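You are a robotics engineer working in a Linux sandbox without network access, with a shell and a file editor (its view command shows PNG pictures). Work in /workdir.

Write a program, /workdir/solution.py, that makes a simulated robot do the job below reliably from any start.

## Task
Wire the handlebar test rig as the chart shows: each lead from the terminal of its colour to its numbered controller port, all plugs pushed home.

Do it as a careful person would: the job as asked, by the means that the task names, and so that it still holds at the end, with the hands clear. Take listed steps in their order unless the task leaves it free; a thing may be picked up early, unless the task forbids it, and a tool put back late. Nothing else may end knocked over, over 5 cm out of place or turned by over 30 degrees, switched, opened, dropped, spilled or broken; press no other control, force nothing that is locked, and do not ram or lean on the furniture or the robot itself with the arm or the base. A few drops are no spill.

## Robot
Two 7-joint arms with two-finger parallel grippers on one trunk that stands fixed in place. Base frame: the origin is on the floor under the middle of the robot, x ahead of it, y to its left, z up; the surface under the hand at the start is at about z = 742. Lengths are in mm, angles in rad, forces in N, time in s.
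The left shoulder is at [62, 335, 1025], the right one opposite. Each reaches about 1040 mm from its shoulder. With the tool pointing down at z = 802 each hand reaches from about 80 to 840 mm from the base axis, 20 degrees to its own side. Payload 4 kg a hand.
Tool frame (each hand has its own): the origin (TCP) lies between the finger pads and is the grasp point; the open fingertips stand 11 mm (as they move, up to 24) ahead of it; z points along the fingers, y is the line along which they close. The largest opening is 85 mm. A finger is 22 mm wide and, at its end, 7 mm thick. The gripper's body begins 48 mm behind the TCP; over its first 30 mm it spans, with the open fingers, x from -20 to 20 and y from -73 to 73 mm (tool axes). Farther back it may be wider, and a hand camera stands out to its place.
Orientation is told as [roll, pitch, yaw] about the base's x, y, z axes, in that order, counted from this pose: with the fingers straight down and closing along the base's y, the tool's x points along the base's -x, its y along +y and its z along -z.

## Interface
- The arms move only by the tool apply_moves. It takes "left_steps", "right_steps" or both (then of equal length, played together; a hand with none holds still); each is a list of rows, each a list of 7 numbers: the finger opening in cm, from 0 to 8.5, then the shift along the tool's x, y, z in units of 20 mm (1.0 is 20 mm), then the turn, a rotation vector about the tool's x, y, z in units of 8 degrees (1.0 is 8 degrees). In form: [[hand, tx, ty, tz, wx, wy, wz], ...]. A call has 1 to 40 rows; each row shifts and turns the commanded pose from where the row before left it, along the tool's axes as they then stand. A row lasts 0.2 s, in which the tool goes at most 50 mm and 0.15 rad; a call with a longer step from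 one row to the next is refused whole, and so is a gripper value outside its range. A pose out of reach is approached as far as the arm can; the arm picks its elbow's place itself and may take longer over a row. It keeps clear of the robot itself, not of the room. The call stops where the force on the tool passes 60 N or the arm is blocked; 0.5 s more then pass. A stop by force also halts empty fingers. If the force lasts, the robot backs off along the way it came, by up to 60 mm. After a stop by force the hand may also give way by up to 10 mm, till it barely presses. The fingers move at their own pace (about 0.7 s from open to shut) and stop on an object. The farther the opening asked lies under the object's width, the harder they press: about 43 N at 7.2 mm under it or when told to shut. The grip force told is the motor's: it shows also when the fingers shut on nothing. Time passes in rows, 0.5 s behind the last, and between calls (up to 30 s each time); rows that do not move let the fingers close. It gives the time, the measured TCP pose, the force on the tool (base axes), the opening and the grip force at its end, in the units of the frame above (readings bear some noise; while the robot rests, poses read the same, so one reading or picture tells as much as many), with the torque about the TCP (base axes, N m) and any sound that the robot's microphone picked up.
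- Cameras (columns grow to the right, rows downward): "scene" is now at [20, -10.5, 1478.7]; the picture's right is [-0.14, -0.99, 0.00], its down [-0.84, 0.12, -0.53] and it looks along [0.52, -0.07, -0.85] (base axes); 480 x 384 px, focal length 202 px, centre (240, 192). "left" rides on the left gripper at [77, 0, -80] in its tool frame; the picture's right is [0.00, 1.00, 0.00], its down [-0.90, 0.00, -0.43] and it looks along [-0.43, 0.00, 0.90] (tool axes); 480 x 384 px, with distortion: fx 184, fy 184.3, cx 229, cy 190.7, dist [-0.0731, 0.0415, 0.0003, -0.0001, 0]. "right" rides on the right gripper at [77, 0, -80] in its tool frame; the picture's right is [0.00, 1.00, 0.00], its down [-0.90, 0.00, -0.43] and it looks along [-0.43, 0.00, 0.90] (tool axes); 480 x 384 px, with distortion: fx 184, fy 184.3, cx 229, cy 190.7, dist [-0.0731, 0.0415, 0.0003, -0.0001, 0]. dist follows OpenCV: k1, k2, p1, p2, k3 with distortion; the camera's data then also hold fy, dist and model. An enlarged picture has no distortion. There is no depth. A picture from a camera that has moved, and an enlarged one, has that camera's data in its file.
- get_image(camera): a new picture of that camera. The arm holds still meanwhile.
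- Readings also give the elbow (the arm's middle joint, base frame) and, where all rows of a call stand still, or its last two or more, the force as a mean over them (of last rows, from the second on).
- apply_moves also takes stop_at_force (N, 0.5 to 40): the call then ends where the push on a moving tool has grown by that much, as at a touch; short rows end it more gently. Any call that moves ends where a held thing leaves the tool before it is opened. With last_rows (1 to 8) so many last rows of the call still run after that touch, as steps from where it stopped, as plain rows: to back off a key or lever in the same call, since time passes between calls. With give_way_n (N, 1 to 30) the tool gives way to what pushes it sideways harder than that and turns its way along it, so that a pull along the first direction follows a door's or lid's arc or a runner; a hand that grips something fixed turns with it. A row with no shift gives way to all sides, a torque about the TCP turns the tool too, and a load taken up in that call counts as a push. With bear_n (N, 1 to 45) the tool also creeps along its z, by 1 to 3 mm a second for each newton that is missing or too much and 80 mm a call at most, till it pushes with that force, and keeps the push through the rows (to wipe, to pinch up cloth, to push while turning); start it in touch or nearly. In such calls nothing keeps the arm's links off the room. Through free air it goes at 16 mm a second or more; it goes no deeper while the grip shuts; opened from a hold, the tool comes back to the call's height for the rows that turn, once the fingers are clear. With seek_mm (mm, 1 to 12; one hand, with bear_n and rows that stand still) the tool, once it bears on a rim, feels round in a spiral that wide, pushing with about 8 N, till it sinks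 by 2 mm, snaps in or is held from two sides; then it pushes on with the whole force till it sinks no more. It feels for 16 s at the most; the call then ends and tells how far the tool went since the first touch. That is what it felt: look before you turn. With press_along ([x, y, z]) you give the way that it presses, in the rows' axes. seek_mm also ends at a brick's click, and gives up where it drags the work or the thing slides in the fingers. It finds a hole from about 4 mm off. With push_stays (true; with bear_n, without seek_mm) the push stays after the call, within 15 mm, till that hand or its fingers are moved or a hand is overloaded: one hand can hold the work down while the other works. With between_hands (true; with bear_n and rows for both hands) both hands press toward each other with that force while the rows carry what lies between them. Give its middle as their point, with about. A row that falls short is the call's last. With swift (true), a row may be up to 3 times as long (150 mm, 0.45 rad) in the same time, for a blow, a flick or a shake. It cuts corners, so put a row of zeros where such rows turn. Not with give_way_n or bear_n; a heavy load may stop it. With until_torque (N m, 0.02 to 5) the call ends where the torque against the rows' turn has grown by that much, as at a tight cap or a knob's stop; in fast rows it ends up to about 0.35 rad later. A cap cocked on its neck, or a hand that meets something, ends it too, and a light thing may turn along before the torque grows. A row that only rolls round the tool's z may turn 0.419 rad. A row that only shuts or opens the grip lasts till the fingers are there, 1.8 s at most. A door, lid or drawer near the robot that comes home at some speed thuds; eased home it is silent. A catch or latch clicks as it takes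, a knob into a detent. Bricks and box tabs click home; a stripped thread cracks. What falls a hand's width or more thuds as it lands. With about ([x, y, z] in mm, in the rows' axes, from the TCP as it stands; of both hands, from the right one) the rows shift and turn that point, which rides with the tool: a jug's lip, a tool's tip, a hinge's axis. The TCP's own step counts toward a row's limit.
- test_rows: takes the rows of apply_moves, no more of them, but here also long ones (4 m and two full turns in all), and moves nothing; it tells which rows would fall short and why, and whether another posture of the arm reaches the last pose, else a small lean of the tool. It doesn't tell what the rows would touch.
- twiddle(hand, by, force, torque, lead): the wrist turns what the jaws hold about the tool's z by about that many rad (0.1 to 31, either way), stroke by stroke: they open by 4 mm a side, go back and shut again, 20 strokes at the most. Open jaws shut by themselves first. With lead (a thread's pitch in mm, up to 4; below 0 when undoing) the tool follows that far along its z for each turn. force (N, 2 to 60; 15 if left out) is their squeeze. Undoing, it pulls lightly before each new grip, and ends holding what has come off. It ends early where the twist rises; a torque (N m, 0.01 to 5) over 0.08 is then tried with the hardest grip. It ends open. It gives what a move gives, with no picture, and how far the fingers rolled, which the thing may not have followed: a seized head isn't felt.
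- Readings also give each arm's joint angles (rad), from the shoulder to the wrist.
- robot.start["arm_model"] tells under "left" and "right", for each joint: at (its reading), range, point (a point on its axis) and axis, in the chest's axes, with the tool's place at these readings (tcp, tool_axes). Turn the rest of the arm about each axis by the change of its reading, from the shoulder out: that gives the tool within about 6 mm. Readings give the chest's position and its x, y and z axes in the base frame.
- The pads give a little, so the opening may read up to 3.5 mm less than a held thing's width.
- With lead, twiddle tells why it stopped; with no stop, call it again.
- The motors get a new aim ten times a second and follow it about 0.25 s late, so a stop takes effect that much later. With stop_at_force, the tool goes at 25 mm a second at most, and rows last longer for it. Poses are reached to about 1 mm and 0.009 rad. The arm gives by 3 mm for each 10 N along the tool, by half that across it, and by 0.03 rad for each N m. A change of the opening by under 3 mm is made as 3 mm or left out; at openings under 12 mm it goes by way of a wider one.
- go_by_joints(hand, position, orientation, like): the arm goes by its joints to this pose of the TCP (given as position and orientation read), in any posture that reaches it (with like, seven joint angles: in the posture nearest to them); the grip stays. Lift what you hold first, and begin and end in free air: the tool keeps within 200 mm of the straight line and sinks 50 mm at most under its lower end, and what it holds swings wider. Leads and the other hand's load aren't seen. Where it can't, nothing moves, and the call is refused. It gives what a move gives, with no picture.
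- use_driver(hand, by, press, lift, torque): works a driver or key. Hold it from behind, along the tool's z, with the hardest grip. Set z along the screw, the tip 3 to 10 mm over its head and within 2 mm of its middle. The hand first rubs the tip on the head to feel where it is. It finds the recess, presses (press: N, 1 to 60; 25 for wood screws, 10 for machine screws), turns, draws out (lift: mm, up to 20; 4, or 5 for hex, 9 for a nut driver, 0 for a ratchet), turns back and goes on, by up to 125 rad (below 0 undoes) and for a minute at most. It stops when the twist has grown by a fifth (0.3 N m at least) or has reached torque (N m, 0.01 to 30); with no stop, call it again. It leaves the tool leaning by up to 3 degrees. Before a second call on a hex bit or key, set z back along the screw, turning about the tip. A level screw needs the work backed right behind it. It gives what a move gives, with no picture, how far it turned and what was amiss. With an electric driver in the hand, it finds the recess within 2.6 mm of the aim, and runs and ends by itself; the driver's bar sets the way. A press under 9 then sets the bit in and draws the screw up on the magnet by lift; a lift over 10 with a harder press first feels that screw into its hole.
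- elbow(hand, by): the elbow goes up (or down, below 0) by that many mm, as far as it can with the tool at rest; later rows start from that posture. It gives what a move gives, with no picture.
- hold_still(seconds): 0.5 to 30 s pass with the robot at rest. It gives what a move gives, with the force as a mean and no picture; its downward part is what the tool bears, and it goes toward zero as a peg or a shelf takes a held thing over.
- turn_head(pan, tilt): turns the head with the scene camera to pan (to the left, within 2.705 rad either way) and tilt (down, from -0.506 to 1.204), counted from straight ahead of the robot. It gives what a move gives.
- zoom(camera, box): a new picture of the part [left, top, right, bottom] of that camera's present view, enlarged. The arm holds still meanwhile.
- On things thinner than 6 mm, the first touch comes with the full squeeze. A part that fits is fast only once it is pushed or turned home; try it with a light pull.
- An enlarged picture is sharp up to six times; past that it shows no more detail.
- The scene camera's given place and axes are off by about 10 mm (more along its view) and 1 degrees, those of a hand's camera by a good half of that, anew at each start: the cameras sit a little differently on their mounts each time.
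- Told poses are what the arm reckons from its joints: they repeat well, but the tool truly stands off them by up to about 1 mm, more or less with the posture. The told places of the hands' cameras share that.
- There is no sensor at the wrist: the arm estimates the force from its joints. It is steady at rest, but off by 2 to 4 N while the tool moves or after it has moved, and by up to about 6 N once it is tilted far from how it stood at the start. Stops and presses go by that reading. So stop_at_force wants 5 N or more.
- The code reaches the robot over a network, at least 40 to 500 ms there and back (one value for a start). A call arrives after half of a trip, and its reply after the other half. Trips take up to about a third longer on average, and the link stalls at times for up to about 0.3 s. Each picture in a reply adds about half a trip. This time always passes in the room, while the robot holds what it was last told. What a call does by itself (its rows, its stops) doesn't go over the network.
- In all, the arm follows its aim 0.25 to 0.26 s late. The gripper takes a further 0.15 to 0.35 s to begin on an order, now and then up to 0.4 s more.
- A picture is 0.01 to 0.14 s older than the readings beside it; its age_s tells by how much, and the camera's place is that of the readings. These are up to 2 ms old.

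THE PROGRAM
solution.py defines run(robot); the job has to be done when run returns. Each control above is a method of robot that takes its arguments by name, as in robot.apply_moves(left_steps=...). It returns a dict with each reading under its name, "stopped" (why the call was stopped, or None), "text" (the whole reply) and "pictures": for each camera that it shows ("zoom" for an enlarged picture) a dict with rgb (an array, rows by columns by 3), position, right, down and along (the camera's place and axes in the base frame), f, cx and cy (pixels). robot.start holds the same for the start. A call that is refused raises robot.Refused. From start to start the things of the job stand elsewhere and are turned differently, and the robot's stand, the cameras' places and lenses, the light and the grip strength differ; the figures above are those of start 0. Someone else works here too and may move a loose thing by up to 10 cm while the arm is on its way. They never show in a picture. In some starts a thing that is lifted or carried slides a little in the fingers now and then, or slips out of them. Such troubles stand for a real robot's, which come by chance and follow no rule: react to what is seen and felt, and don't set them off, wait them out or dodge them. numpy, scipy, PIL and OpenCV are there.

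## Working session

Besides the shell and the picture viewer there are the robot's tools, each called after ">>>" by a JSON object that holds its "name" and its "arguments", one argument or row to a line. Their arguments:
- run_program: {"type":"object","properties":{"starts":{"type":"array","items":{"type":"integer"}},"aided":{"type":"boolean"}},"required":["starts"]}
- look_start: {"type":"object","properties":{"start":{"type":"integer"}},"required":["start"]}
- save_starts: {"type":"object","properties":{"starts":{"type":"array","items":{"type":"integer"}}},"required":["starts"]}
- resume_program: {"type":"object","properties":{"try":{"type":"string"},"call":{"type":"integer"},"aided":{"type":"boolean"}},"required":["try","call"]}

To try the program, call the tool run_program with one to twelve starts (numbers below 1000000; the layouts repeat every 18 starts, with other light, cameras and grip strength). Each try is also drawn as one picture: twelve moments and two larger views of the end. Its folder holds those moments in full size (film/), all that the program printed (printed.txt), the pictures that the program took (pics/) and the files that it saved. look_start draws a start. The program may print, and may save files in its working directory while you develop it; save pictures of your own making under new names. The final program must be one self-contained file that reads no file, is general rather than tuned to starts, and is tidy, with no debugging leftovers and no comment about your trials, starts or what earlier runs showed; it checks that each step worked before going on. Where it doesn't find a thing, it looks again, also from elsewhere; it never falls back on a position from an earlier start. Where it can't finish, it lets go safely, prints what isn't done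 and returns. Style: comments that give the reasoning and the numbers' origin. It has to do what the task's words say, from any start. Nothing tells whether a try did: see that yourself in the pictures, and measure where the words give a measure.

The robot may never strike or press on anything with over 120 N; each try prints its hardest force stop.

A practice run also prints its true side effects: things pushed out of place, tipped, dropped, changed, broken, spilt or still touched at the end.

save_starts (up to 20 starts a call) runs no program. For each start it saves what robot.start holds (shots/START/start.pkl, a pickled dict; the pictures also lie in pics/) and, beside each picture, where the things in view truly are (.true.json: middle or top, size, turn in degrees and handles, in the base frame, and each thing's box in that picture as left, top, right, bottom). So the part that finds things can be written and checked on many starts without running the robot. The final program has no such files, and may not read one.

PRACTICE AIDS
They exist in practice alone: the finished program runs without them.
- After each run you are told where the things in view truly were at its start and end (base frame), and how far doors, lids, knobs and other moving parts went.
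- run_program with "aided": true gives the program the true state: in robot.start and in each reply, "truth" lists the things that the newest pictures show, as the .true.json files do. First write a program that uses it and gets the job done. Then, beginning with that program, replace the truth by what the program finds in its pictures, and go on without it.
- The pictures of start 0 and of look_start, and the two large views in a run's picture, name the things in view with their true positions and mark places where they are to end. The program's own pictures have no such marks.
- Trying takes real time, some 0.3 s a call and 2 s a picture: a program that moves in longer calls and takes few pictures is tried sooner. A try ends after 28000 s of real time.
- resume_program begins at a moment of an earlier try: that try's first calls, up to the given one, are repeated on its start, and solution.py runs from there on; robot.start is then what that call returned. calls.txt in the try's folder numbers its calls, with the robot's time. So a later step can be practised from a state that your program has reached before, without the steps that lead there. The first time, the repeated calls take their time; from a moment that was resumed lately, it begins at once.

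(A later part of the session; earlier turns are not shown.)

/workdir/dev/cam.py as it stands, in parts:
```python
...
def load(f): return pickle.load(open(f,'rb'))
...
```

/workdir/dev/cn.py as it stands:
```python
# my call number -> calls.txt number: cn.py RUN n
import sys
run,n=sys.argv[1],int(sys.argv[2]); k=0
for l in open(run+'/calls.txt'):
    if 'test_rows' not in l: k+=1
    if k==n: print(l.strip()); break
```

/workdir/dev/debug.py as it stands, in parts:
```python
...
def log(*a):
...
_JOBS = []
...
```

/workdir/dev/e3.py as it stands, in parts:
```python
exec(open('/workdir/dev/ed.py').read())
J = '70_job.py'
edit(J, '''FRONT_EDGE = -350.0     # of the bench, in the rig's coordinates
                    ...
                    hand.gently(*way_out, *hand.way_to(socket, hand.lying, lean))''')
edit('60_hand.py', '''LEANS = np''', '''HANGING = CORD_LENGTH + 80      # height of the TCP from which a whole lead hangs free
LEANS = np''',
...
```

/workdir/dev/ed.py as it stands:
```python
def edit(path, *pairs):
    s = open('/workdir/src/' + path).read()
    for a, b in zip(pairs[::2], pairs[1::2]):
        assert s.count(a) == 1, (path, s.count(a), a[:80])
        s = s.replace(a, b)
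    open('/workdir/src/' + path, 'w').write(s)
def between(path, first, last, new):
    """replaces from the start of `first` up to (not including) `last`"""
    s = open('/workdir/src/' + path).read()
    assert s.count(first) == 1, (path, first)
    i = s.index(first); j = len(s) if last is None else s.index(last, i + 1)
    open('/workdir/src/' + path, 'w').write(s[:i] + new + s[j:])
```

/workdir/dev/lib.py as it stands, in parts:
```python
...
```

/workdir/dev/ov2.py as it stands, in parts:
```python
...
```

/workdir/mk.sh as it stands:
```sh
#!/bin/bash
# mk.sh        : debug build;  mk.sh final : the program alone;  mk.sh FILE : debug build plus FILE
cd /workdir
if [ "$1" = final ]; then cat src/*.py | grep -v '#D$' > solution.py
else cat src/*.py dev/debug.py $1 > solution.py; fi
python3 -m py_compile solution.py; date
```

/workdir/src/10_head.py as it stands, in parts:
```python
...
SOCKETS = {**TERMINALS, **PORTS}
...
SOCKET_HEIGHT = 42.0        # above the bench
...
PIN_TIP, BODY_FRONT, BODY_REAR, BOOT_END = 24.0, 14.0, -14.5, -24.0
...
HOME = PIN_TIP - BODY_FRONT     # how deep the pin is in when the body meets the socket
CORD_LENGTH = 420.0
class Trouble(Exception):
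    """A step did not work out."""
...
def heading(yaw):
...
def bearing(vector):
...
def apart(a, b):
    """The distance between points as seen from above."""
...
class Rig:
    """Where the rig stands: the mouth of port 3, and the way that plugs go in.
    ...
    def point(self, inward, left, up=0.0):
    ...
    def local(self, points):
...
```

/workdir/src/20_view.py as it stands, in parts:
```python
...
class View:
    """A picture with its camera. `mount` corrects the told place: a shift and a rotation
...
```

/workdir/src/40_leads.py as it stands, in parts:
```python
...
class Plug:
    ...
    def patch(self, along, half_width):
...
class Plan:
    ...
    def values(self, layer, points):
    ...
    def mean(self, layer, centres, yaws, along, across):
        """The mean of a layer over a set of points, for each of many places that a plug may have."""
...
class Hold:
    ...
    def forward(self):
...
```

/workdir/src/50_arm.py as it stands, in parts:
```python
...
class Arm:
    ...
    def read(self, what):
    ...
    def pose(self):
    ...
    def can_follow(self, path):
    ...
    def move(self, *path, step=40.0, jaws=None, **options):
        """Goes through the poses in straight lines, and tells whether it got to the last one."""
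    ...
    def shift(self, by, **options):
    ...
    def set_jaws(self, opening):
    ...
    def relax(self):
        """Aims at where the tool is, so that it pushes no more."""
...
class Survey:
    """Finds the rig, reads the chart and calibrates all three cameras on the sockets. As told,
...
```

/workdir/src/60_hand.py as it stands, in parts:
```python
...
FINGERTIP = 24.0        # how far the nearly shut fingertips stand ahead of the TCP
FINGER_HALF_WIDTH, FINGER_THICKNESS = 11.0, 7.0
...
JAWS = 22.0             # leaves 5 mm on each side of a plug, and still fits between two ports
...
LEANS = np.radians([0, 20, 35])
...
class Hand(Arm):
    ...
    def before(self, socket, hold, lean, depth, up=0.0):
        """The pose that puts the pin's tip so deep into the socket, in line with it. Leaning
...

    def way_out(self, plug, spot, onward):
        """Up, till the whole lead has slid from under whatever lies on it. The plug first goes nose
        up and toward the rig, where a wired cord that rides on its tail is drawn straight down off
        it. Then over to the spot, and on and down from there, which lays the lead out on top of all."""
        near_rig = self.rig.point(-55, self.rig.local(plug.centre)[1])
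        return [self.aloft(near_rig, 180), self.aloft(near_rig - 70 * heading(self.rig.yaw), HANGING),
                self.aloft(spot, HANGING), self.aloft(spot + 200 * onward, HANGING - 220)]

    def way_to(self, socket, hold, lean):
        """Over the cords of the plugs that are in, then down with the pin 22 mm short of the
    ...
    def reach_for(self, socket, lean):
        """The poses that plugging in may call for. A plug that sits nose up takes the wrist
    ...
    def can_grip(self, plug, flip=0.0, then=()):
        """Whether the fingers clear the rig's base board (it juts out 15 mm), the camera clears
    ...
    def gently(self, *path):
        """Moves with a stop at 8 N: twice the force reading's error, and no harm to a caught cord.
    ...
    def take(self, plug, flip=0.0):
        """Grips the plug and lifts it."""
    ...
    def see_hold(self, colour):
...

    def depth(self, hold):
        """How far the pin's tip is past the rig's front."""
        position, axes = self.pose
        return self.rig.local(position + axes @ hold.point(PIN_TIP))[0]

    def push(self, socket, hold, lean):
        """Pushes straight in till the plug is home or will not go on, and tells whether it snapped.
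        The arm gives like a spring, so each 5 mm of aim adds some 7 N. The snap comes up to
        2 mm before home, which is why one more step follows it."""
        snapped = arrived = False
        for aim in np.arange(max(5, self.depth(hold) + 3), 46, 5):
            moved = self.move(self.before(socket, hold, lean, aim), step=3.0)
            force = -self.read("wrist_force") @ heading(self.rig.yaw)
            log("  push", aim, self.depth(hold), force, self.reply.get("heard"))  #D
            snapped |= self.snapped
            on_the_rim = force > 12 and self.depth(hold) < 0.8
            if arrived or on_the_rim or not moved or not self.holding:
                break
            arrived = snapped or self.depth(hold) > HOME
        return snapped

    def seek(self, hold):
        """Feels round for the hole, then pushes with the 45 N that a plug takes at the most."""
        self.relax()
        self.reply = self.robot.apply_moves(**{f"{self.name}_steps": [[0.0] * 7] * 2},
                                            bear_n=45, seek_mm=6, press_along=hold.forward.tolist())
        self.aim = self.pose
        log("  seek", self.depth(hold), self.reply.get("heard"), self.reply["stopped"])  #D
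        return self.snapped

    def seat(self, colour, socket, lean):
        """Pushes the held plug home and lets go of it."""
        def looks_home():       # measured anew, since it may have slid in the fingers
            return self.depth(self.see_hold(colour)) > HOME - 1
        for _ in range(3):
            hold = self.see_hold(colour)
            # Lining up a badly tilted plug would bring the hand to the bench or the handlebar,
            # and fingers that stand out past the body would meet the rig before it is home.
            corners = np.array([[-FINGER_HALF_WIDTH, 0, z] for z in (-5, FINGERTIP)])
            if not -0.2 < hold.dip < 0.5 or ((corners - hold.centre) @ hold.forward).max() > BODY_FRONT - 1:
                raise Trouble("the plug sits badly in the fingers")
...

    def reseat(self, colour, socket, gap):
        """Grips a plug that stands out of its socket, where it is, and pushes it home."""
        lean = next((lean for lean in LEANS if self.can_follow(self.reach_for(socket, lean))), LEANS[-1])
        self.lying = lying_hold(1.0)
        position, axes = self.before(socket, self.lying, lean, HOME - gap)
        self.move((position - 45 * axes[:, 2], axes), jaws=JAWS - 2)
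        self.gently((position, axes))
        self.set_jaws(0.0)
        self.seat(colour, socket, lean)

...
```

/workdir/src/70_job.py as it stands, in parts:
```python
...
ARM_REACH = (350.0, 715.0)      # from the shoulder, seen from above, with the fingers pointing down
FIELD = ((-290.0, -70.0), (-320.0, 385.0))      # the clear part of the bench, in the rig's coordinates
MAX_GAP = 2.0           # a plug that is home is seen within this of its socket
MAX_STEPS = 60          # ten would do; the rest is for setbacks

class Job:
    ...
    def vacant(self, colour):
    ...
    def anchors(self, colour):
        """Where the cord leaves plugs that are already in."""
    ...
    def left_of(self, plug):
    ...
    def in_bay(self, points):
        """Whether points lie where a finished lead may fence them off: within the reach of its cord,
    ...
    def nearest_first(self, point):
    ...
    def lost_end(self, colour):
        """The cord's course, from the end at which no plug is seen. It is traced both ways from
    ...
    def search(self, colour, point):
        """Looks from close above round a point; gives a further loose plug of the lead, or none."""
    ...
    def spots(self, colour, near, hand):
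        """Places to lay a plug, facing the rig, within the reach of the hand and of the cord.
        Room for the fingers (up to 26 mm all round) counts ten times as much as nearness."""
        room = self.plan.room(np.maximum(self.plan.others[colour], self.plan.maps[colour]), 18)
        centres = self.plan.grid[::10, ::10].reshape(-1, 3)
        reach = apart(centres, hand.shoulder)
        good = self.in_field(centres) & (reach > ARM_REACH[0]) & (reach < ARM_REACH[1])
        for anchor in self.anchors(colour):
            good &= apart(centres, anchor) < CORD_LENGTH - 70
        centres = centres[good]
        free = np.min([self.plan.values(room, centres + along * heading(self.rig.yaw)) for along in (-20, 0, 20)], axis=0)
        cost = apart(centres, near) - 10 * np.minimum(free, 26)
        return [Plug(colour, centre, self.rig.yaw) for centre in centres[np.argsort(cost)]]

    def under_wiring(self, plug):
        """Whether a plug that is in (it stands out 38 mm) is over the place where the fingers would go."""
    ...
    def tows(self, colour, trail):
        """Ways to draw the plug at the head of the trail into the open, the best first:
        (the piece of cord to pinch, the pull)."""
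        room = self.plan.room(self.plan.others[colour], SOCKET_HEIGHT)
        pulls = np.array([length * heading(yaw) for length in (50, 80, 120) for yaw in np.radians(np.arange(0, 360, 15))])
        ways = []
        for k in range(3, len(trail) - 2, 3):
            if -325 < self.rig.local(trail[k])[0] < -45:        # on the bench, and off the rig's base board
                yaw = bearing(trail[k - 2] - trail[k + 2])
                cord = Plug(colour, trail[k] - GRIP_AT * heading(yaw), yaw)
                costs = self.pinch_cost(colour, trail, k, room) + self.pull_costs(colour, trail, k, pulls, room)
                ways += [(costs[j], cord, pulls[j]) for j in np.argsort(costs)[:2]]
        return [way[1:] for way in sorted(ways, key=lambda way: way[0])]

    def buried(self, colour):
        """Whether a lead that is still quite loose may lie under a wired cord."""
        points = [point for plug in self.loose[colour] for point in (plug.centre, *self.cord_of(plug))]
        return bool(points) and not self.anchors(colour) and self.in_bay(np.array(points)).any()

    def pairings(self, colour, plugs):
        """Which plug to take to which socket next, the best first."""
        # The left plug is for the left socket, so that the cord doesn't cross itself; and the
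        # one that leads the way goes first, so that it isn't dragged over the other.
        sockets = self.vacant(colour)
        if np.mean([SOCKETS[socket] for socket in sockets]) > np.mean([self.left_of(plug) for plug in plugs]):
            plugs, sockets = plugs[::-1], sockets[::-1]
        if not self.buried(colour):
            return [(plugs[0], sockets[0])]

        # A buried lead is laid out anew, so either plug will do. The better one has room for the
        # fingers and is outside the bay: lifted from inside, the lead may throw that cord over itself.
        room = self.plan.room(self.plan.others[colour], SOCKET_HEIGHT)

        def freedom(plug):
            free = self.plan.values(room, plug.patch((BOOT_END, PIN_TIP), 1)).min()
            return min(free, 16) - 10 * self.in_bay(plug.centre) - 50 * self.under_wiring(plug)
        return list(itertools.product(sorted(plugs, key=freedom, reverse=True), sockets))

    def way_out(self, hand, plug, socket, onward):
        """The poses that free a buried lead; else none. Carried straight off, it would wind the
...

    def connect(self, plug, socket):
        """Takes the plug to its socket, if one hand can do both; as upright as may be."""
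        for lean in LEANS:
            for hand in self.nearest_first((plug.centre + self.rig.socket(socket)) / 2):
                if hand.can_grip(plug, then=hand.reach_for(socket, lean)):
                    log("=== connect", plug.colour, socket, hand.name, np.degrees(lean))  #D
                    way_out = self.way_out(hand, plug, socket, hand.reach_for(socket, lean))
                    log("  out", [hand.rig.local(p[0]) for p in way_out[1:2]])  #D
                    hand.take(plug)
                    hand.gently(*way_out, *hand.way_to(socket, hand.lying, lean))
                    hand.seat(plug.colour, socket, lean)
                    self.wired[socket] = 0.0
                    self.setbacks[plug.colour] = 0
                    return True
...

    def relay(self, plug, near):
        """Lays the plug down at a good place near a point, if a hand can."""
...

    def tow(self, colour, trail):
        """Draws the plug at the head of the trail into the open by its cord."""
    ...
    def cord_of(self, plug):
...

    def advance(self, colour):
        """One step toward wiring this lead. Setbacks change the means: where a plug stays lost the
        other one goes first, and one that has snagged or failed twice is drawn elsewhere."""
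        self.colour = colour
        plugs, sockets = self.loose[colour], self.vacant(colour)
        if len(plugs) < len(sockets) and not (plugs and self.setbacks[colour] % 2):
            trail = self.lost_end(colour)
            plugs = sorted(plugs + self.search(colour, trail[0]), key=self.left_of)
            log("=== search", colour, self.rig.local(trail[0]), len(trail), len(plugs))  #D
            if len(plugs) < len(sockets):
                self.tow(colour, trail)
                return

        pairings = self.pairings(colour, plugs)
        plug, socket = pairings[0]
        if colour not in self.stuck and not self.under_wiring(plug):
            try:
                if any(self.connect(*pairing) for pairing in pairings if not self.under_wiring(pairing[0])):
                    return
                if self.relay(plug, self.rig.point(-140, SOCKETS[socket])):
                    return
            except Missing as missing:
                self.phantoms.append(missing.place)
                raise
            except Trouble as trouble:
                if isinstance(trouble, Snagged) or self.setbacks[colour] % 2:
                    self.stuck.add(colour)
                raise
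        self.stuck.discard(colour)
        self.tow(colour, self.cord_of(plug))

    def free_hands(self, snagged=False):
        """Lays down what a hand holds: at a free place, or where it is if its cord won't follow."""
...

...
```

>>> {"name": "resume_program", "arguments": {
  "try": "019_start43",
  "call": 259
}}

```text
start 43: the program ran to its end; ended at 492 s after 10 calls; force stops 0; side effects: display lead a is still touched; picture: runs/028_start43/film.png
truly, at the start (base frame, mm): white rig lead middle [409.0, -9.0, 745.0]; white lead plug middle [542.0, -17.0, 748.0], turned -109.0 degrees; white lead plug middle [519.0, -85.0, 748.0], turned -109.0 degrees; red rig lead middle [445.0, -287.0, 745.0]; red lead plug middle [564.0, -228.0, 748.0], turned -79.0 degrees; red lead plug middle [578.0, -299.0, 748.0], turned -79.0 degrees; green rig lead middle [352.0, 214.0, 744.0]; green lead plug middle [478.0, 257.0, 748.0], turned -87.0 degrees; green lead plug middle [483.0, 185.0, 748.0], turned -87.0 degrees; blue rig lead middle [410.0, 121.0, 745.0]; blue lead plug middle [541.0, 143.0, 748.0], turned -96.0 degrees; blue lead plug middle [533.0, 71.0, 748.0], turned -96.0 degrees; yellow rig lead middle [444.0, -150.0, 745.0]; yellow lead plug middle [574.0, -121.0, 748.0], turned -93.0 degrees; yellow lead plug middle [570.0, -193.0, 748.0], turned -93.0 degrees
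truly, at the end (base frame, mm): white rig lead middle [534.0, 109.0, 762.0]; white lead plug middle [623.0, 278.0, 784.0], turned -88.0 degrees; white lead plug middle [623.0, -61.0, 784.0], turned -91.0 degrees; red rig lead middle [512.0, 103.0, 764.0]; red lead plug middle [623.0, 189.0, 784.0], turned -89.0 degrees; red lead plug middle [623.0, 7.0, 784.0], turned -90.0 degrees; green rig lead middle [503.0, 0.0, 764.0]; green lead plug middle [622.0, 99.0, 785.0], turned -91.0 degrees; green lead plug middle [623.0, -95.0, 784.0], turned -90.0 degrees; blue rig lead middle [319.0, 226.0, 739.0]; blue lead plug middle [487.0, 302.0, 748.0], turned -82.0 degrees; blue lead plug middle [378.0, 113.0, 748.0], turned -88.0 degrees; yellow rig lead middle [444.0, -150.0, 745.0]; yellow lead plug middle [574.0, -121.0, 748.0], turned -93.0 degrees; yellow lead plug middle [571.0, -192.0, 748.0], turned -96.0 degrees; red knurled nut middle [532.0, -629.0, 859.0], turned -90.0 degrees
5 tip [ 2.87  0.41 -0.87] err [ 0.11  0.2  -0.21] F [-5.5  4.1  3.4] T [-0.13 -0.02  0.18] None side [0. 0. 0.]
10 tip [ 4.53  0.35 -0.97] err [ 0.12  0.6  -0.33] F [-11.9   4.7   4.6] T [-0.21  0.03  0.15] None side [0.   1.02 0.39]
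15 tip [ 5.56  0.64 -1.  ] err [ 0.12  1.06 -0.56] F [-18.2   3.8   6.1] T [-0.19  0.15  0.13] None side [0.   2.22 1.14]
20 tip [ 5.85  0.53 -1.08] err [ 0.12  1.63 -0.79] F [-24.4   3.8   6.2] T [-0.17  0.33  0.15] None side [0.   3.15 2.34]
25 tip [ 7.68  0.68 -0.81] err [ 0.07  2.09 -0.85] F [-29.4   3.8   5. ] T [-0.18  0.37  0.11] None side [0.   4.08 3.57]
30 tip [11.19  0.42 -1.32] err [ 0.13  2.32 -1.02] F [-32.5   3.5   4.3] T [-0.29  0.32  0.05] snap side [0.   5.01 4.44]
f0 [-0.8  0.7  2.1] [ 0.08  1.09 -0.75  1.08  0.67  1.24  2.4 ]
Hold(centre=array([-4.35,  0.  , 19.93]), dip=-0.020478890486636106) 10.558778123623696
```

```bash
cd /workdir && sed -i "s/MODE = 'force'/MODE = 'both'/" dev/x_push.py && ./mk.sh dev/x_push.py
```

```text
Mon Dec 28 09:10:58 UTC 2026
```

>>> {"name": "resume_program", "arguments": {
  "try": "019_start43",
  "call": 259
}}

```text
start 43: the program ran to its end; ended at 492 s after 10 calls; force stops 0; side effects: display lead a is still touched; picture: runs/029_start43/film.png
truly, at the start (base frame, mm): white rig lead middle [409.0, -9.0, 745.0]; white lead plug middle [542.0, -17.0, 748.0], turned -109.0 degrees; white lead plug middle [519.0, -85.0, 748.0], turned -109.0 degrees; red rig lead middle [445.0, -287.0, 745.0]; red lead plug middle [564.0, -228.0, 748.0], turned -79.0 degrees; red lead plug middle [578.0, -299.0, 748.0], turned -79.0 degrees; green rig lead middle [352.0, 214.0, 744.0]; green lead plug middle [478.0, 257.0, 748.0], turned -87.0 degrees; green lead plug middle [483.0, 185.0, 748.0], turned -87.0 degrees; blue rig lead middle [410.0, 121.0, 745.0]; blue lead plug middle [541.0, 143.0, 748.0], turned -96.0 degrees; blue lead plug middle [533.0, 71.0, 748.0], turned -96.0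 degrees; yellow rig lead middle [444.0, -150.0, 745.0]; yellow lead plug middle [574.0, -121.0, 748.0], turned -93.0 degrees; yellow lead plug middle [570.0, -193.0, 748.0], turned -93.0 degrees
truly, at the end (base frame, mm): white rig lead middle [534.0, 109.0, 762.0]; white lead plug middle [623.0, 278.0, 784.0], turned -88.0 degrees; white lead plug middle [623.0, -61.0, 784.0], turned -91.0 degrees; red rig lead middle [512.0, 103.0, 764.0]; red lead plug middle [623.0, 189.0, 784.0], turned -89.0 degrees; red lead plug middle [623.0, 7.0, 784.0], turned -90.0 degrees; green rig lead middle [503.0, -1.0, 763.0]; green lead plug middle [623.0, 99.0, 784.0], turned -90.0 degrees; green lead plug middle [623.0, -95.0, 784.0], turned -90.0 degrees; blue rig lead middle [319.0, 226.0, 739.0]; blue lead plug middle [487.0, 302.0, 748.0], turned -82.0 degrees; blue lead plug middle [378.0, 113.0, 748.0], turned -88.0 degrees; yellow rig lead middle [444.0, -150.0, 745.0]; yellow lead plug middle [574.0, -121.0, 748.0], turned -93.0 degrees; yellow lead plug middle [571.0, -192.0, 748.0], turned -96.0 degrees; red knurled nut middle [532.0, -629.0, 859.0], turned -90.0 degrees
5 tip [ 2.87  0.41 -0.87] err [ 0.11  0.2  -0.21] F [-5.5  4.1  3.4] T [-0.13 -0.02  0.18] None side [0. 0. 0.]
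10 tip [ 4.45  0.45 -1.04] err [-0.17  0.54  0.08] F [-11.    3.3   3.9] T [-0.23  0.06  0.11] None side [0.   1.02 0.39]
15 tip [ 5.59  0.69 -0.94] err [0.23 0.14 0.07] F [-17.1   3.8   4.3] T [-0.1   0.21  0.16] None side [0.   1.8  0.93]
20 tip [ 6.53  0.46 -1.07] err [-0.11  0.6  -0.55] F [-23.    2.7   5. ] T [-0.06  0.34  0.18] None side [0.   2.73 1.59]
25 tip [ 7.59  0.61 -1.19] err [ 0.17  0.43 -0.04] F [-30.3   4.3   5.4] T [-0.09  0.42  0.21] None side [0.   3.33 2.46]
30 tip [11.59  0.45 -1.39] err [-0.11  0.43 -0.15] F [-31.7   4.    3.7] T [-0.19  0.31  0.11] snap side [0.   4.41 3.45]
f0 [-0.8  0.7  2.1] [ 0.07  1.07 -0.74  1.14  0.68  1.19  2.35]
Hold(centre=array([-4.48,  0.  , 19.83]), dip=-0.03744004921668506) 11.067965988573565
```

>>> {"name": "resume_program", "arguments": {
  "try": "023_start140",
  "call": 304
}}

```text
start 140: the program ran to its end; ended at 688 s after 9 calls; force stops 0; side effects: brake lead a is still touched; picture: runs/030_start140/film.png
truly, at the start (base frame, mm): white rig lead middle [516.0, -32.0, 745.0]; white lead plug middle [647.0, -4.0, 748.0], turned -94.0 degrees; white lead plug middle [642.0, -76.0, 748.0], turned -94.0 degrees; red rig lead middle [434.0, -273.0, 745.0]; red lead plug middle [567.0, -283.0, 748.0], turned -110.0 degrees; red lead plug middle [543.0, -351.0, 748.0], turned -110.0 degrees; green rig lead middle [442.0, 145.0, 745.0]; green lead plug middle [550.0, 224.0, 748.0], turned -69.0 degrees; green lead plug middle [575.0, 156.0, 748.0], turned -70.0 degrees; blue rig lead middle [410.0, 11.0, 745.0]; blue lead plug middle [543.0, 16.0, 748.0], turned -103.0 degrees; blue lead plug middle [527.0, -54.0, 748.0], turned -104.0 degrees; yellow rig lead middle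 [441.0, -142.0, 745.0]; yellow lead plug middle [574.0, -131.0, 748.0], turned -101.0 degrees; yellow lead plug middle [561.0, -202.0, 748.0], turned -101.0 degrees; folded blue t-shirt middle [456.0, 464.0, 769.0], turned -89.0 degrees
truly, at the end (base frame, mm): white rig lead middle [583.0, 60.0, 766.0]; white lead plug middle [673.0, 229.0, 784.0], turned -89.0 degrees; red rig lead middle [483.0, 38.0, 753.0]; red lead plug middle [673.0, 139.0, 784.0], turned -90.0 degrees; red lead plug middle [376.0, -160.0, 748.0], turned 165.0 degrees; green rig lead middle [554.0, -44.0, 760.0]; green lead plug middle [673.0, 49.0, 784.0], turned -90.0 degrees; blue rig lead middle [553.0, -173.0, 763.0]; blue lead plug middle [673.0, -77.0, 784.0], turned -90.0 degrees; yellow rig lead middle [552.0, -274.0, 762.0]; folded blue t-shirt middle [456.0, 464.0, 769.0], turned -89.0 degrees; folded blue t-shirt middle [473.0, 469.0, 749.0], turned -91.0 degrees; blue work t-shirt middle [812.0, 466.0, 781.0], its own corners (two of the hem, then the upper outer ends) [[677.0, 510.0, 742.0], [813.0, 485.0, 741.0], [727.0, 390.0, 743.0], [743.0, 545.0, 741.0]], the middle of its top edge [952.0, 458.0, 749.0], 13% lying open; black logger middle [378.0, 670.0, 749.0], turned -6.0 degrees; cable pack middle [498.0, 670.0, 749.0], turned 5.0 degrees; kit box lid flap middle [463.0, 773.0, 741.0], turned to 0.0 degrees (shut 90.0, open 0.0)
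truly, parts that move: kit box lid flap turns from 90 (shut) to 0 (open) degrees: 0 at the start, 0 to 0 on the way, 0 at the end
5 tip [ 1.97  0.25 -0.3 ] err [-0.39  0.21  0.16] F [-4.4 -2.1  0.6] T [ 0.32  0.18 -0.19] None side [0. 0. 0.]
10 tip [ 3.35  0.35 -0.05] err [ 0.12  0.49 -0.13] F [-11.2  -5.5   1.5] T [ 0.42  0.08 -0.32] None side [0.   0.03 0.69]
15 tip [ 4.77  0.22 -0.06] err [-0.17  0.21  0.16] F [-14.3  -5.5   1.1] T [ 0.49  0.23 -0.17] None side [ 0.   -0.96  1.65]
20 tip [ 5.66  0.58 -0.57] err [0.   0.49 0.79] F [-20.3  -5.3   0.7] T [ 0.27  0.29 -0.21] None side [ 0.   -1.95  2.49]
25 tip [10.19  0.56 -0.59] err [-0.11  0.09  0.21] F [-19.7  -6.4   0.8] T [ 0.56  0.33 -0.17] snap side [ 0.   -2.88  3.21]
f0 [-1.8 -2.2 -1.7] [ 0.15  1.36 -1.02  0.81  0.52  0.94  2.53]
Hold(centre=array([-4.77,  0.  , 19.69]), dip=-0.019168575601105024) 9.859139563408409
```

```bash
cd /workdir && ls dev; cp -r src dev/old/src_v6; cat > /tmp/e.py <<'E'
exec(open('/workdir/dev/ed.py').read())
between('60_hand.py', '    def depth(self, hold):', '    def reseat(self', '''    def depth(self, hold):
        """How far the pin's tip is past the rig's front."""
        position, axes = self.pose
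        return self.rig.local(position + axes @ hold.point(PIN_TIP))[0]

    def depth_in(self, colour, socket):
        """How deep the pin is in the socket, or 0 if it is elsewhere. The hold is measured anew, since
        the plug may have slid in the fingers; under load that is good to some 4 mm."""
        hold = self.see_hold(colour)
        position, axes = self.pose
        inward, left, up = self.rig.local(position + axes @ hold.point(PIN_TIP))
        log("  in", inward, left - SOCKETS[socket], up)  #D
        return inward if inward < HOME + 5 and np.hypot(left - SOCKETS[socket], up) < 5 else 0.0

    def push(self, socket, hold, lean):
        """Pushes straight in till the plug is home or will not go on, and tells whether it snapped.
        The arm gives like a spring, so each 5 mm of aim adds some 7 N. It also swerves and turns,
        which would jam the pin: each step makes up for that turn, and yields to the force across
        by the arm's own 0.3 mm a newton. The snap comes up to 2 mm before home, so one more step follows."""
        inward, aside, turn = heading(self.rig.yaw), np.zeros(3), np.eye(3)
        snapped = arrived = False
        for aim in np.arange(max(5, self.depth(hold) + 3), 41, 5):
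            position, axes = self.before(socket, hold, lean, aim)
            position += aside + (axes - turn @ axes) @ hold.point(PIN_TIP)
            moved = self.move((position, turn @ axes), step=3.0)
            force = self.read("wrist_force")
            log("  push", aim, self.depth(hold), -force @ inward, self.reply.get("heard"), force[1:], aside[1:], np.degrees(Rotation.from_matrix(turn).as_rotvec()))  #D
            snapped |= self.snapped
            on_the_rim = force @ inward < -12 and self.depth(hold) < 0.8
            if arrived or on_the_rim or not moved or not self.holding:
                break
            arrived = snapped or self.depth(hold) > HOME
            aside += 0.3 * (force - force @ inward * inward)
            turn = axes @ self.pose[1].T @ turn
        return snapped

    def seek(self, hold):
        """Feels round for the hole, then pushes with the 45 N that a plug takes at the most."""
        self.relax()
        self.reply = self.robot.apply_moves(**{f"{self.name}_steps": [[0.0] * 7] * 2},
                                            bear_n=45, seek_mm=5, press_along=hold.forward.tolist())
        self.aim = self.pose
        log("  seek", self.depth(hold), self.reply.get("heard"), self.reply["stopped"])  #D
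        return self.snapped

    def seat(self, colour, socket, lean):
        """Pushes the held plug home and lets go of it."""
        # Lining up a badly tilted plug would bring the hand to the bench, to the handlebar or out of
        # reach; and fingers that stand out past the body would meet the rig before it is home.
        hold = self.see_hold(colour)
        corners = np.array([[-FINGER_HALF_WIDTH, 0, z] for z in (-5, FINGERTIP)])
        if (not -0.25 < hold.dip < 0.4 or ((corners - hold.centre) @ hold.forward).max() > BODY_FRONT - 1
                or not self.can_follow([self.before(socket, hold, lean, 30)])):
            raise Trouble("the plug sits badly in the fingers")
        if self.depth(hold) < -6:
            self.gently(self.before(socket, hold, lean, -12))
        depth = HOME if self.push(socket, hold, lean) else self.depth_in(colour, socket)
        if depth < HOME - 1 and (depth > 3 or abs(hold.dip) < 0.12):    # a tilted plug's pin may be far off the hole
            depth = HOME if self.seek(hold) else self.depth_in(colour, socket)
        self.relax()
        if depth <= 3:
            raise Trouble("the pin does not find the hole")
        self.set_jaws(JAWS - 1)
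        self.shift(-50 * self.aim[1][:, 2] - 5 * heading(self.rig.yaw), stop_at_force=10.0)
        if depth < HOME - 1:        # it stays in; the next look finds it, and the nearer hand takes it anew
            raise Trouble("the plug sticks half way")

''')
edit('60_hand.py', '''        off it. Then over to the spot, and on and down from there, which lays the lead out on top of all."""'''.replace('off it. ','it. '),
'''        it. Then over to the spot, and on and down from there, which lays the lead out on top of all."""''',
'''        near_rig = self.rig.point(-55, self.rig.local(plug.centre)[1])
''', '''        near_rig = self.rig.point(-55, self.rig.local(plug.centre)[1])
        spot = spot + 40 * heading(bearing(spot - self.shoulder))      # the cord hangs down that far behind the fingers
''')

edit('70_job.py',
'''FIELD = ((-290.0, -70.0), (-320.0, 385.0))      # the clear part of the bench, in the rig's coordinates
''', '''FIELD = ((-290.0, -70.0), (-320.0, 385.0))      # the clear part of the bench, in the rig's coordinates
EDGE = -350.0           # the bench's front edge
''',
'''        """Places to lay a plug, facing the rig, within the reach of the hand and of the cord.
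        Room''', '''        """Places to lay a plug, facing the rig, within the reach of the hand and of the cord, and
        well off the edge. Room''',
''' for the fingers (up to 26 mm all round) counts ten times as much as nearness."""''', ''' for the fingers (up to 26 mm all round) counts ten times as much as nearness."""''',
'''        for anchor in self.anchors(colour):
            good &= apart(centres, anchor) < CORD_LENGTH - 70
''', '''        good &= self.rig.local(centres)[:, 0] > EDGE + 95
        for anchor in self.anchors(colour):
            good &= apart(centres, anchor) < CORD_LENGTH - 70
''',
'''        ways = []
        for k in range(3, len(trail) - 2, 3):
            if -325 < self.rig.local(trail[k])[0] < -45:        # on the bench, and off the rig's base board
''', '''        if self.rig.local(trail[0])[0] < EDGE:
            # A wired lead can hang over the edge by 160 mm. Unless all that is drawn up at once, it slips back.
            pulls = np.array([self.rig.point(200, left) - self.rig.origin for left in range(-150, 151, 30)])
        ways = []
        for k in range(3, len(trail) - 2, 3):
            if EDGE + 25 < self.rig.local(trail[k])[0] < -45:       # on the bench, and off the rig's base board
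''')
between('70_job.py', '    def buried(self, colour):', '    def way_out(self', '''    def buried(self, colour):
        """Whether a lead that is still quite loose may lie under a wired cord, or has a plug out of sight."""
        points = [point for plug in self.loose[colour] for point in (plug.centre, *self.cord_of(plug))]
        return not self.anchors(colour) and (len(self.loose[colour]) < 2 or self.in_bay(np.array(points)).any())

    def choices(self, colour):
        """The plugs that may be taken next and the sockets that they may go to, the best first."""
        # The left plug is for the left socket, so that the cord doesn't cross itself; and the
        # one that leads the way goes first, so that it isn't dragged over the other.
        plugs, sockets = self.loose[colour], self.vacant(colour)
        if np.mean([SOCKETS[socket] for socket in sockets]) > np.mean([self.left_of(plug) for plug in plugs]):
            plugs, sockets = plugs[::-1], sockets[::-1]
        if not self.buried(colour):
            return plugs[:1], sockets[:1]

        # A buried lead is laid out anew, so either plug will do. The better one has room for the
        # fingers and is outside the bay: lifted from inside, the lead may throw that cord over itself.
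        room = self.plan.room(self.plan.others[colour], SOCKET_HEIGHT)

        def freedom(plug):
            free = self.plan.values(room, plug.patch((BOOT_END, PIN_TIP), 1)).min()
            return min(free, 16) - 10 * self.in_bay(plug.centre) - 50 * self.under_wiring(plug)
        return sorted(plugs, key=freedom, reverse=True), sockets

''')
between('70_job.py', '    def connect(self, plug, socket):', '    def relay(self', '''    def connect(self, plug, sockets):
        """Takes the plug to one of the sockets, if one hand can do both; as upright as may be."""
        for lean, socket in itertools.product(LEANS, sockets):
            for hand in self.nearest_first((plug.centre + self.rig.socket(socket)) / 2):
                if hand.can_grip(plug, then=hand.reach_for(socket, lean)):
                    log("=== connect", plug.colour, socket, hand.name, np.degrees(lean))  #D
                    way_out = self.way_out(hand, plug, socket, hand.reach_for(socket, lean))
                    log("  out", [hand.rig.local(p[0]) for p in way_out[1:2]])  #D
                    hand.take(plug)
                    hand.gently(*way_out, *hand.way_to(socket, hand.lying, lean))
                    hand.seat(plug.colour, socket, lean)
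                    self.wired[socket] = 0.0
                    self.setbacks[plug.colour] = 0
                    return True
        return False

''')
between('70_job.py', '    def advance(self, colour):', '    def free_hands(self', '''    def advance(self, colour):
        """One step toward wiring this lead. A plug that is not seen is sought at the cord's end. Where
        none is to be had, or one has snagged or failed twice, it is drawn elsewhere by its cord."""
        self.colour = colour
        if len(self.loose[colour]) < len(self.vacant(colour)):
            trail = self.lost_end(colour)
            self.loose[colour] = sorted(self.loose[colour] + self.search(colour, trail[0]), key=self.left_of)
            log("=== search", colour, self.rig.local(trail[0]), len(trail), len(self.loose[colour]))  #D
            if not self.loose[colour]:
                self.tow(colour, trail)
                return

        plugs, sockets = self.choices(colour)
        if colour not in self.stuck and not self.under_wiring(plugs[0]):
            try:
                if any(self.connect(plug, sockets) for plug in plugs if not self.under_wiring(plug)):
                    return
                if self.relay(plugs[0], self.rig.point(-140, SOCKETS[sockets[0]])):
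                    return
            except Missing as missing:
                self.phantoms.append(missing.place)
                raise
            except Trouble as trouble:
                if isinstance(trouble, Snagged) or self.setbacks[colour] % 2:
                    self.stuck.add(colour)
                raise
        self.stuck.discard(colour)
        self.tow(colour, self.cord_of(plugs[0]))

''')
E
python3 /tmp/e.py && ./mk.sh && grep -n "def way_out" -A10 src/60_hand.py
```

```text
ba1.py
base.py
cam.py
cn.py
debug.py
e1.py
e2.py
e3.py
e4.py
e5.py
e6.py
ed.py
hist.py
layouts.pkl
lg.py
lg2.py
lib.py
mont.py
old
ov.py
ov2.py
raw.py
res.py
show.py
t1.py
t10.py
t11.py
t12.py
t13.py
t14.py
t15.py
t16.py
t17.py
t18.py
t2.py
t3.py
t4.py
t5.py
t6.py
t7.py
t8.py
t9.py
x1.py
x_post.py
x_push.py
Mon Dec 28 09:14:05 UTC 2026
69:    def way_out(self, plug, spot, onward):
70-        """Up, till the whole lead has slid from under whatever lies on it. The plug first goes nose
71-        up and toward the rig, where a wired cord that rides on its tail is drawn straight down off
72-        it. Then over to the spot, and on and down from there, which lays the lead out on top of all."""
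73-        near_rig = self.rig.point(-55, self.rig.local(plug.centre)[1])
74-        spot = spot + 40 * heading(bearing(spot - self.shoulder))      # the cord hangs down that far behind the fingers
75-        return [self.aloft(near_rig, 180), self.aloft(near_rig - 70 * heading(self.rig.yaw), HANGING),
76-                self.aloft(spot, HANGING), self.aloft(spot + 200 * onward, HANGING - 220)]
77-
78-    def way_to(self, socket, hold, lean):
79-        """Over the cords of the plugs that are in, then down with the pin 22 mm short of the
```

```bash
cd /workdir && cat > dev/mkres.py <<'E'
# mkres.py RUN "WIRED LIST" : writes dev/x_resume.py, which skips the survey with that run's calibration
import sys,pickle,numpy as np
D=pickle.load(open(sys.argv[1]+'/rec.pkl','rb')); c=D['cal']
cal={k:(np.array(v[0]).tolist(),np.array(v[1][0]).tolist(),float(v[1][1])) for k,v in c.items() if k!='chart'}
open('/workdir/dev/x_resume.py','w').write('''
_CAL=%r
_CHART=%r
def _survey(self, robot, arms):
    self.robot, self.arms = robot, arms
    pics = {n: robot.get_image(camera=n)["pictures"][n] for n in ("left", "right", "scene")}
    robot.start = {**robot.start, "pictures": pics}
    for a in arms:
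        a.mount = np.array(_CAL[a.name][0]); a.rig = Rig(np.array(_CAL[a.name][1]), _CAL[a.name][2])
    self.scene_mount = np.array(_CAL["scene"][0]); self.rig = Rig(np.array(_CAL["scene"][1]), _CAL["scene"][2])
    self.scene = View(pics["scene"], self.scene_mount); self.chart = _CHART
    _JOBS[0].wired = {s: 0.0 for s in %s}
Survey.__init__ = _survey
'''%(cal,c['chart'][0],sys.argv[2]))
E
python3 dev/mkres.py runs/023_start41 "['white',3,'red','green',4,'blue',2,'yellow']" && ./mk.sh dev/x_resume.py && python3 dev/cn.py runs/023_start41 305
```

```text
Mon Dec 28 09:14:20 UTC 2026
321 664.9 s zoom
```

>>> {"name": "resume_program", "arguments": {
  "try": "023_start41",
  "call": 318
}}

```text
start 41: the program ran to its end; ended at 839 s after 104 calls; force stops 0; side effects: none; picture: runs/031_start41/film.png
truly, at the start (base frame, mm): white rig lead middle [419.0, -36.0, 745.0]; white lead plug middle [546.0, 2.0, 748.0], turned -86.0 degrees; white lead plug middle [548.0, -69.0, 748.0], turned -90.0 degrees; red rig lead middle [461.0, -303.0, 746.0]; red lead plug middle [588.0, -280.0, 748.0], turned -99.0 degrees; red lead plug middle [588.0, -353.0, 748.0], turned -95.0 degrees; green rig lead middle [436.0, 295.0, 745.0]; green lead plug middle [570.0, 290.0, 748.0], turned -108.0 degrees; green lead plug middle [547.0, 222.0, 748.0], turned -108.0 degrees; blue rig lead middle [464.0, 62.0, 746.0]; blue lead plug middle [548.0, 167.0, 748.0], turned -55.0 degrees; blue lead plug middle [588.0, 108.0, 748.0], turned -56.0 degrees; yellow rig lead middle [454.0, -242.0, 745.0]; yellow lead plug middle [536.0, -137.0, 748.0], turned -53.0 degrees; yellow lead plug middle [578.0, -195.0, 748.0], turned -55.0 degrees
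truly, at the end (base frame, mm): white rig lead middle [534.0, 109.0, 761.0]; white lead plug middle [623.0, 278.0, 784.0], turned -88.0 degrees; white lead plug middle [623.0, -61.0, 784.0], turned -91.0 degrees; red rig lead middle [503.0, 90.0, 760.0]; red lead plug middle [623.0, 7.0, 784.0], turned -91.0 degrees; green rig lead middle [524.0, 32.0, 772.0]; green lead plug middle [622.0, -95.0, 785.0], turned -90.0 degrees; green lead plug middle [623.0, 99.0, 784.0], turned -90.0 degrees; blue rig lead middle [504.0, -128.0, 762.0]; blue lead plug middle [623.0, -27.0, 784.0], turned -90.0 degrees; blue lead plug middle [623.0, -221.0, 784.0], turned -90.0 degrees; yellow rig lead middle [506.0, -220.0, 759.0]; yellow lead plug middle [623.0, -129.0, 784.0], turned -90.0 degrees; yellow lead plug middle [623.0, -311.0, 784.0], turned -90.0 degrees; folded blue t-shirt middle [407.0, 514.0, 769.0], turned -89.0 degrees; red knurled nut middle [532.0, -629.0, 859.0], turned -90.0 degrees
The white lead runs from its terminal to port 3; both plugs are home.
The red lead runs from its terminal to port 1; both plugs are home.
The green lead runs from its terminal to port 4; both plugs are home.
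The blue lead runs from its terminal to port 2; both plugs are home.
The yellow lead runs from its terminal to port 5; both plugs are home.
```

```bash
cd /workdir && grep -v "  seat" runs/031_start41/log.txt | cut -c1-170; R=031 C=3 python3 dev/ov2.py 41:all
```

```text
[11] INSPECT red None
[15] INSPECT 5 1.00
[19]   hold [-1.82  0.   -1.53] -0.90 miss 0.71 foreign 0.01 own 1.00
[20]   push 13.29 10.28 4.90 None [-2.7  2.9] [0. 0.] [0. 0. 0.]
[21]   push 18.29 10.30 13.49 None [-4.2  5.1] [-0.81  0.87] [ 0.4  -0.01 -0.26]
[22]   hold [-1.77  0.   -1.54] -1.37 miss 0.77 foreign 0.00 own 1.00
[22]   in 10.25 -0.20 -0.69
[29] loose {'red': [(-97, 252, -2, 0.82)]}
[33] === search red [-397.93  181.04  -36.  ] 66 1
[33] === connect red 1 left 0.00
[33]   spot [-220.  370.  -36.]
[33]   out [array([-125.  ,  251.23,  458.  ])]
[35] take left [-98.01 250.37] -5.97 1.00
[35]   brush [0. 0.] 0.50
[45]   grip 1.38 12.7
[46]   hold [0.17 0.   0.7 ] 2.65 miss 0.25 foreign 0.00 own 1.00
[59]   hold [ 2.96  0.   -2.62] 4.08 miss 0.97 foreign 0.00 own 1.00
[61]   push 5 1.76 7.10 None [0.2 1.1] [0. 0.] [0. 0. 0.]
[62]   push 10 3.21 13.10 None [1.8 2.3] [0.07 0.33] [ 0.52 -0.59  0.06]
[63]   push 15 4.29 19.29 None [2.9 2.4] [0.62 1.02] [ 0.12 -0.66 -0.11]
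[64]   push 20 8.78 17.79 snap [2.5 2.3] [1.5  1.74] [-0.28 -1.13  0.18]
[65]   push 25 9.16 26.49 None [3.6 4.6] [2.26 2.43] [ 0.   -1.32  0.34]
[72] loose {'red': [(-237, 323, 84, 0.98)]}
[72] === connect red red left 0.00
[72]   out []
[74] take left [-236.08  323.36] 85.02 1.00
[79]   grip 1.38 12.1
[80]   hold [0.44 0.   0.19] -0.32 miss 0.12 foreign 0.00 own 1.00
[85]   hold [0.83 0.   0.31] -0.59 miss 0.22 foreign 0.00 own 1.00
[87]   push 5 2.26 3.30 None [-1.7 -1.3] [0. 0.] [0. 0. 0.]
[88]   push 10 5.89 7.20 None [-1.4 -0.5] [-0.51 -0.39] [ 0.12 -0.21 -0.2 ]
[89]   push 15 9.51 9.60 snap [-0.3  2.1] [-0.92 -0.54] [ 0.12 -0.3   0.11]
[90]   push 20 11.15 16.30 None [0.8 3. ] [-1.    0.09] [ 0.   -0.62  0.09]
[97] loose {}
```

View /workdir/v/a.png

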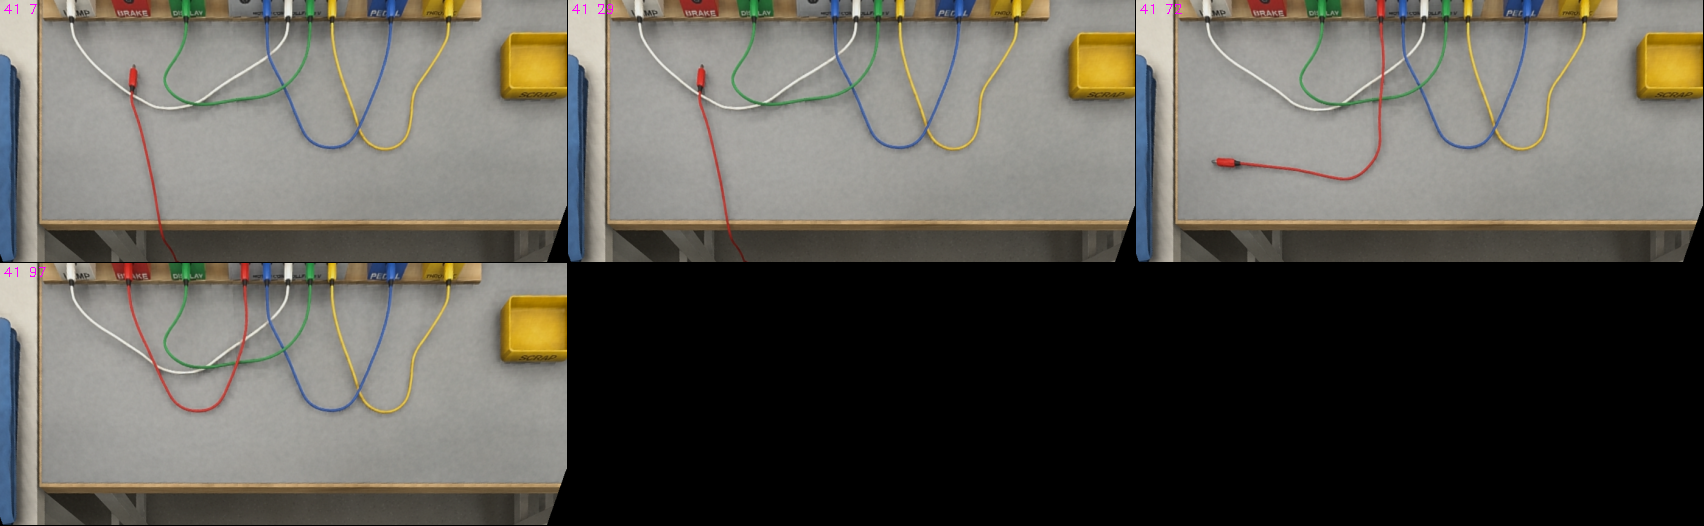

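```bash
cd /workdir && python3 dev/mkres.py runs/023_start143 "['white',3,'red','green',4,'blue',2,'yellow',5]" && ./mk.sh dev/x_resume.py && python3 dev/cn.py runs/023_start143 300; python3 dev/cn.py runs/023_start143 302
```

```text
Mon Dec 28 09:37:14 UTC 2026
316 639.4 s apply_moves
318 639.5 s zoom
```

>>> {"name": "resume_program", "arguments": {
  "try": "023_start143",
  "call": 316
}}

```text
start 143: the program ran to its end; ended at 855 s after 101 calls; force stops 0; side effects: none; picture: runs/032_start143/film.png
truly, at the start (base frame, mm): white rig lead middle [437.0, 101.0, 745.0]; white lead plug middle [570.0, 92.0, 748.0], turned -109.0 degrees; white lead plug middle [546.0, 24.0, 748.0], turned -109.0 degrees; red rig lead middle [403.0, -261.0, 745.0]; red lead plug middle [534.0, -237.0, 748.0], turned -95.0 degrees; red lead plug middle [528.0, -308.0, 748.0], turned -95.0 degrees; green rig lead middle [388.0, 216.0, 745.0]; green lead plug middle [469.0, 321.0, 748.0], turned -54.0 degrees; green lead plug middle [515.0, 263.0, 748.0], turned -55.0 degrees; blue rig lead middle [364.0, 163.0, 746.0]; blue lead plug middle [493.0, 200.0, 748.0], turned -88.0 degrees; blue lead plug middle [492.0, 130.0, 748.0], turned -90.0 degrees; yellow rig lead middle [389.0, -28.0, 745.0]; yellow lead plug middle [521.0, -41.0, 748.0], turned -112.0 degrees; yellow lead plug middle [495.0, -108.0, 748.0], turned -112.0 degrees; scrap tray middle [552.0, -419.0, 756.0], turned -90.0 degrees
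truly, at the end (base frame, mm): white rig lead middle [534.0, 162.0, 762.0]; white lead plug middle [623.0, 329.0, 784.0], turned -89.0 degrees; white lead plug middle [623.0, -10.0, 784.0], turned -92.0 degrees; red rig lead middle [522.0, 145.0, 767.0]; red lead plug middle [623.0, 57.0, 784.0], turned 90.0 degrees; red lead plug middle [623.0, 239.0, 784.0], turned -89.0 degrees; green rig lead middle [528.0, 84.0, 776.0]; green lead plug middle [623.0, -45.0, 784.0], turned -90.0 degrees; green lead plug middle [623.0, 149.0, 785.0], turned -90.0 degrees; blue rig lead middle [503.0, -76.0, 762.0]; blue lead plug middle [623.0, 23.0, 784.0], turned -90.0 degrees; blue lead plug middle [623.0, -171.0, 784.0], turned -90.0 degrees; yellow rig lead middle [502.0, -172.0, 762.0]; yellow lead plug middle [623.0, -79.0, 784.0], turned -90.0 degrees; yellow lead plug middle [623.0, -261.0, 784.0], turned -90.0 degrees; red knurled nut middle [532.0, -579.0, 859.0], turned -90.0 degrees
Setback with the red lead: the hand was stopped on its way.
The white lead runs from its terminal to port 3; both plugs are home.
The red lead runs from its terminal to port 1; both plugs are home.
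The green lead runs from its terminal to port 4; both plugs are home.
The blue lead runs from its terminal to port 2; both plugs are home.
The yellow lead runs from its terminal to port 5; both plugs are home.
```

```bash
cd /workdir && grep -v "  seat" runs/032_start143/log.txt | cut -c1-150 | head -50; R=032 C=3 python3 dev/ov2.py 143:all
```

```text
[7] loose {'red': []}
[11] === search red [-399.91  171.92  -36.  ] 83 0
[11] === tow red left 0.00 [-319.43  195.93  -36.  ] [199.59 150.55   0.  ]
[16]   cord 1.65 2.3
[18]   stopped stopped in row 10 (left hand): the force on the tool changed by as much as was asked; the commanded pose now lies on the row's line, as
[19] TROUBLE red the hand was stopped on its way
[25] loose {'red': []}
[29] === search red [-399.37  169.1   -36.  ] 83 0
[29] === tow red left 0.00 [-305.46  201.78  -36.  ] [199.59 150.55   0.  ]
[34]   cord 0.95 2.0
[42] loose {'red': [(-218, 322, -129, 0.8)]}
[42] === relay red left 3.14 [-180.   70.  -36.]
[44] take left [-218.74  321.88] -130.39 1.00
[49]   grip 1.55 12.5
[49]   back out
[61] loose {'red': [(-177, 67, -30, 0.97)]}
[61] === connect red 1 left 0.00
[61]   out []
[63] take left [-176.58   67.18] -31.40 1.00
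[68]   grip 1.35 11.9
[69]   hold [0.17 0.   0.56] 0.60 miss 0.80 foreign 0.00 own 1.00
[74]   hold [0.44 0.   0.43] 0.58 miss 1.38 foreign 0.00 own 1.00
[76]   push 5 2.01 2.70 None [-1.4 -0.9] [0. 0.] [0. 0. 0.]
[77]   push 10 4.15 7.90 None [0.6 1.7] [-0.42 -0.27] [ 0.   -0.47 -0.09]
[78]   push 15 4.77 13.60 None [0.9 1.9] [-0.23  0.24] [-0.11 -0.54 -0.17]
[79]   push 20 10.05 14.80 snap [0.5 2.5] [0.06 0.81] [-0.4  -1.12 -0.15]
[80]   push 25 10.07 22.59 None [1.9 3.7] [0.22 1.56] [-0.28 -1.19  0.11]
[87] loose {}
```

View /workdir/v/a.png

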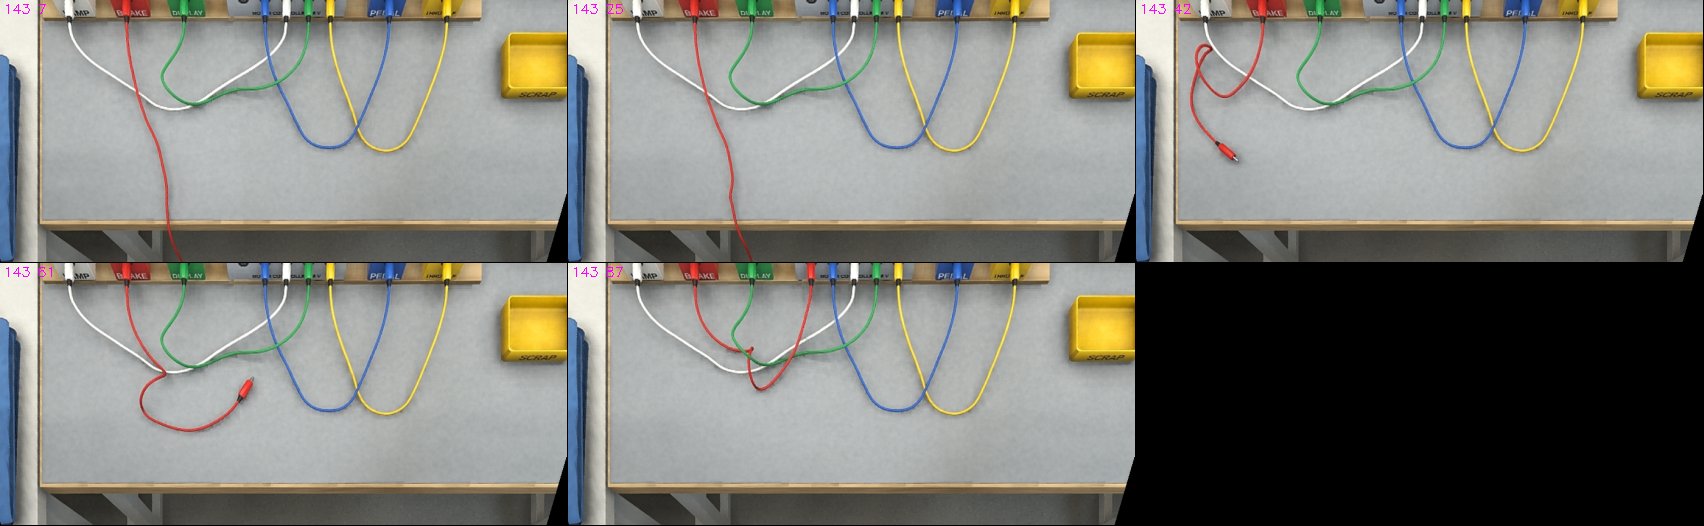

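```bash
cd /workdir && ./mk.sh
```

```text
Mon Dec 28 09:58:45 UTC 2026
```

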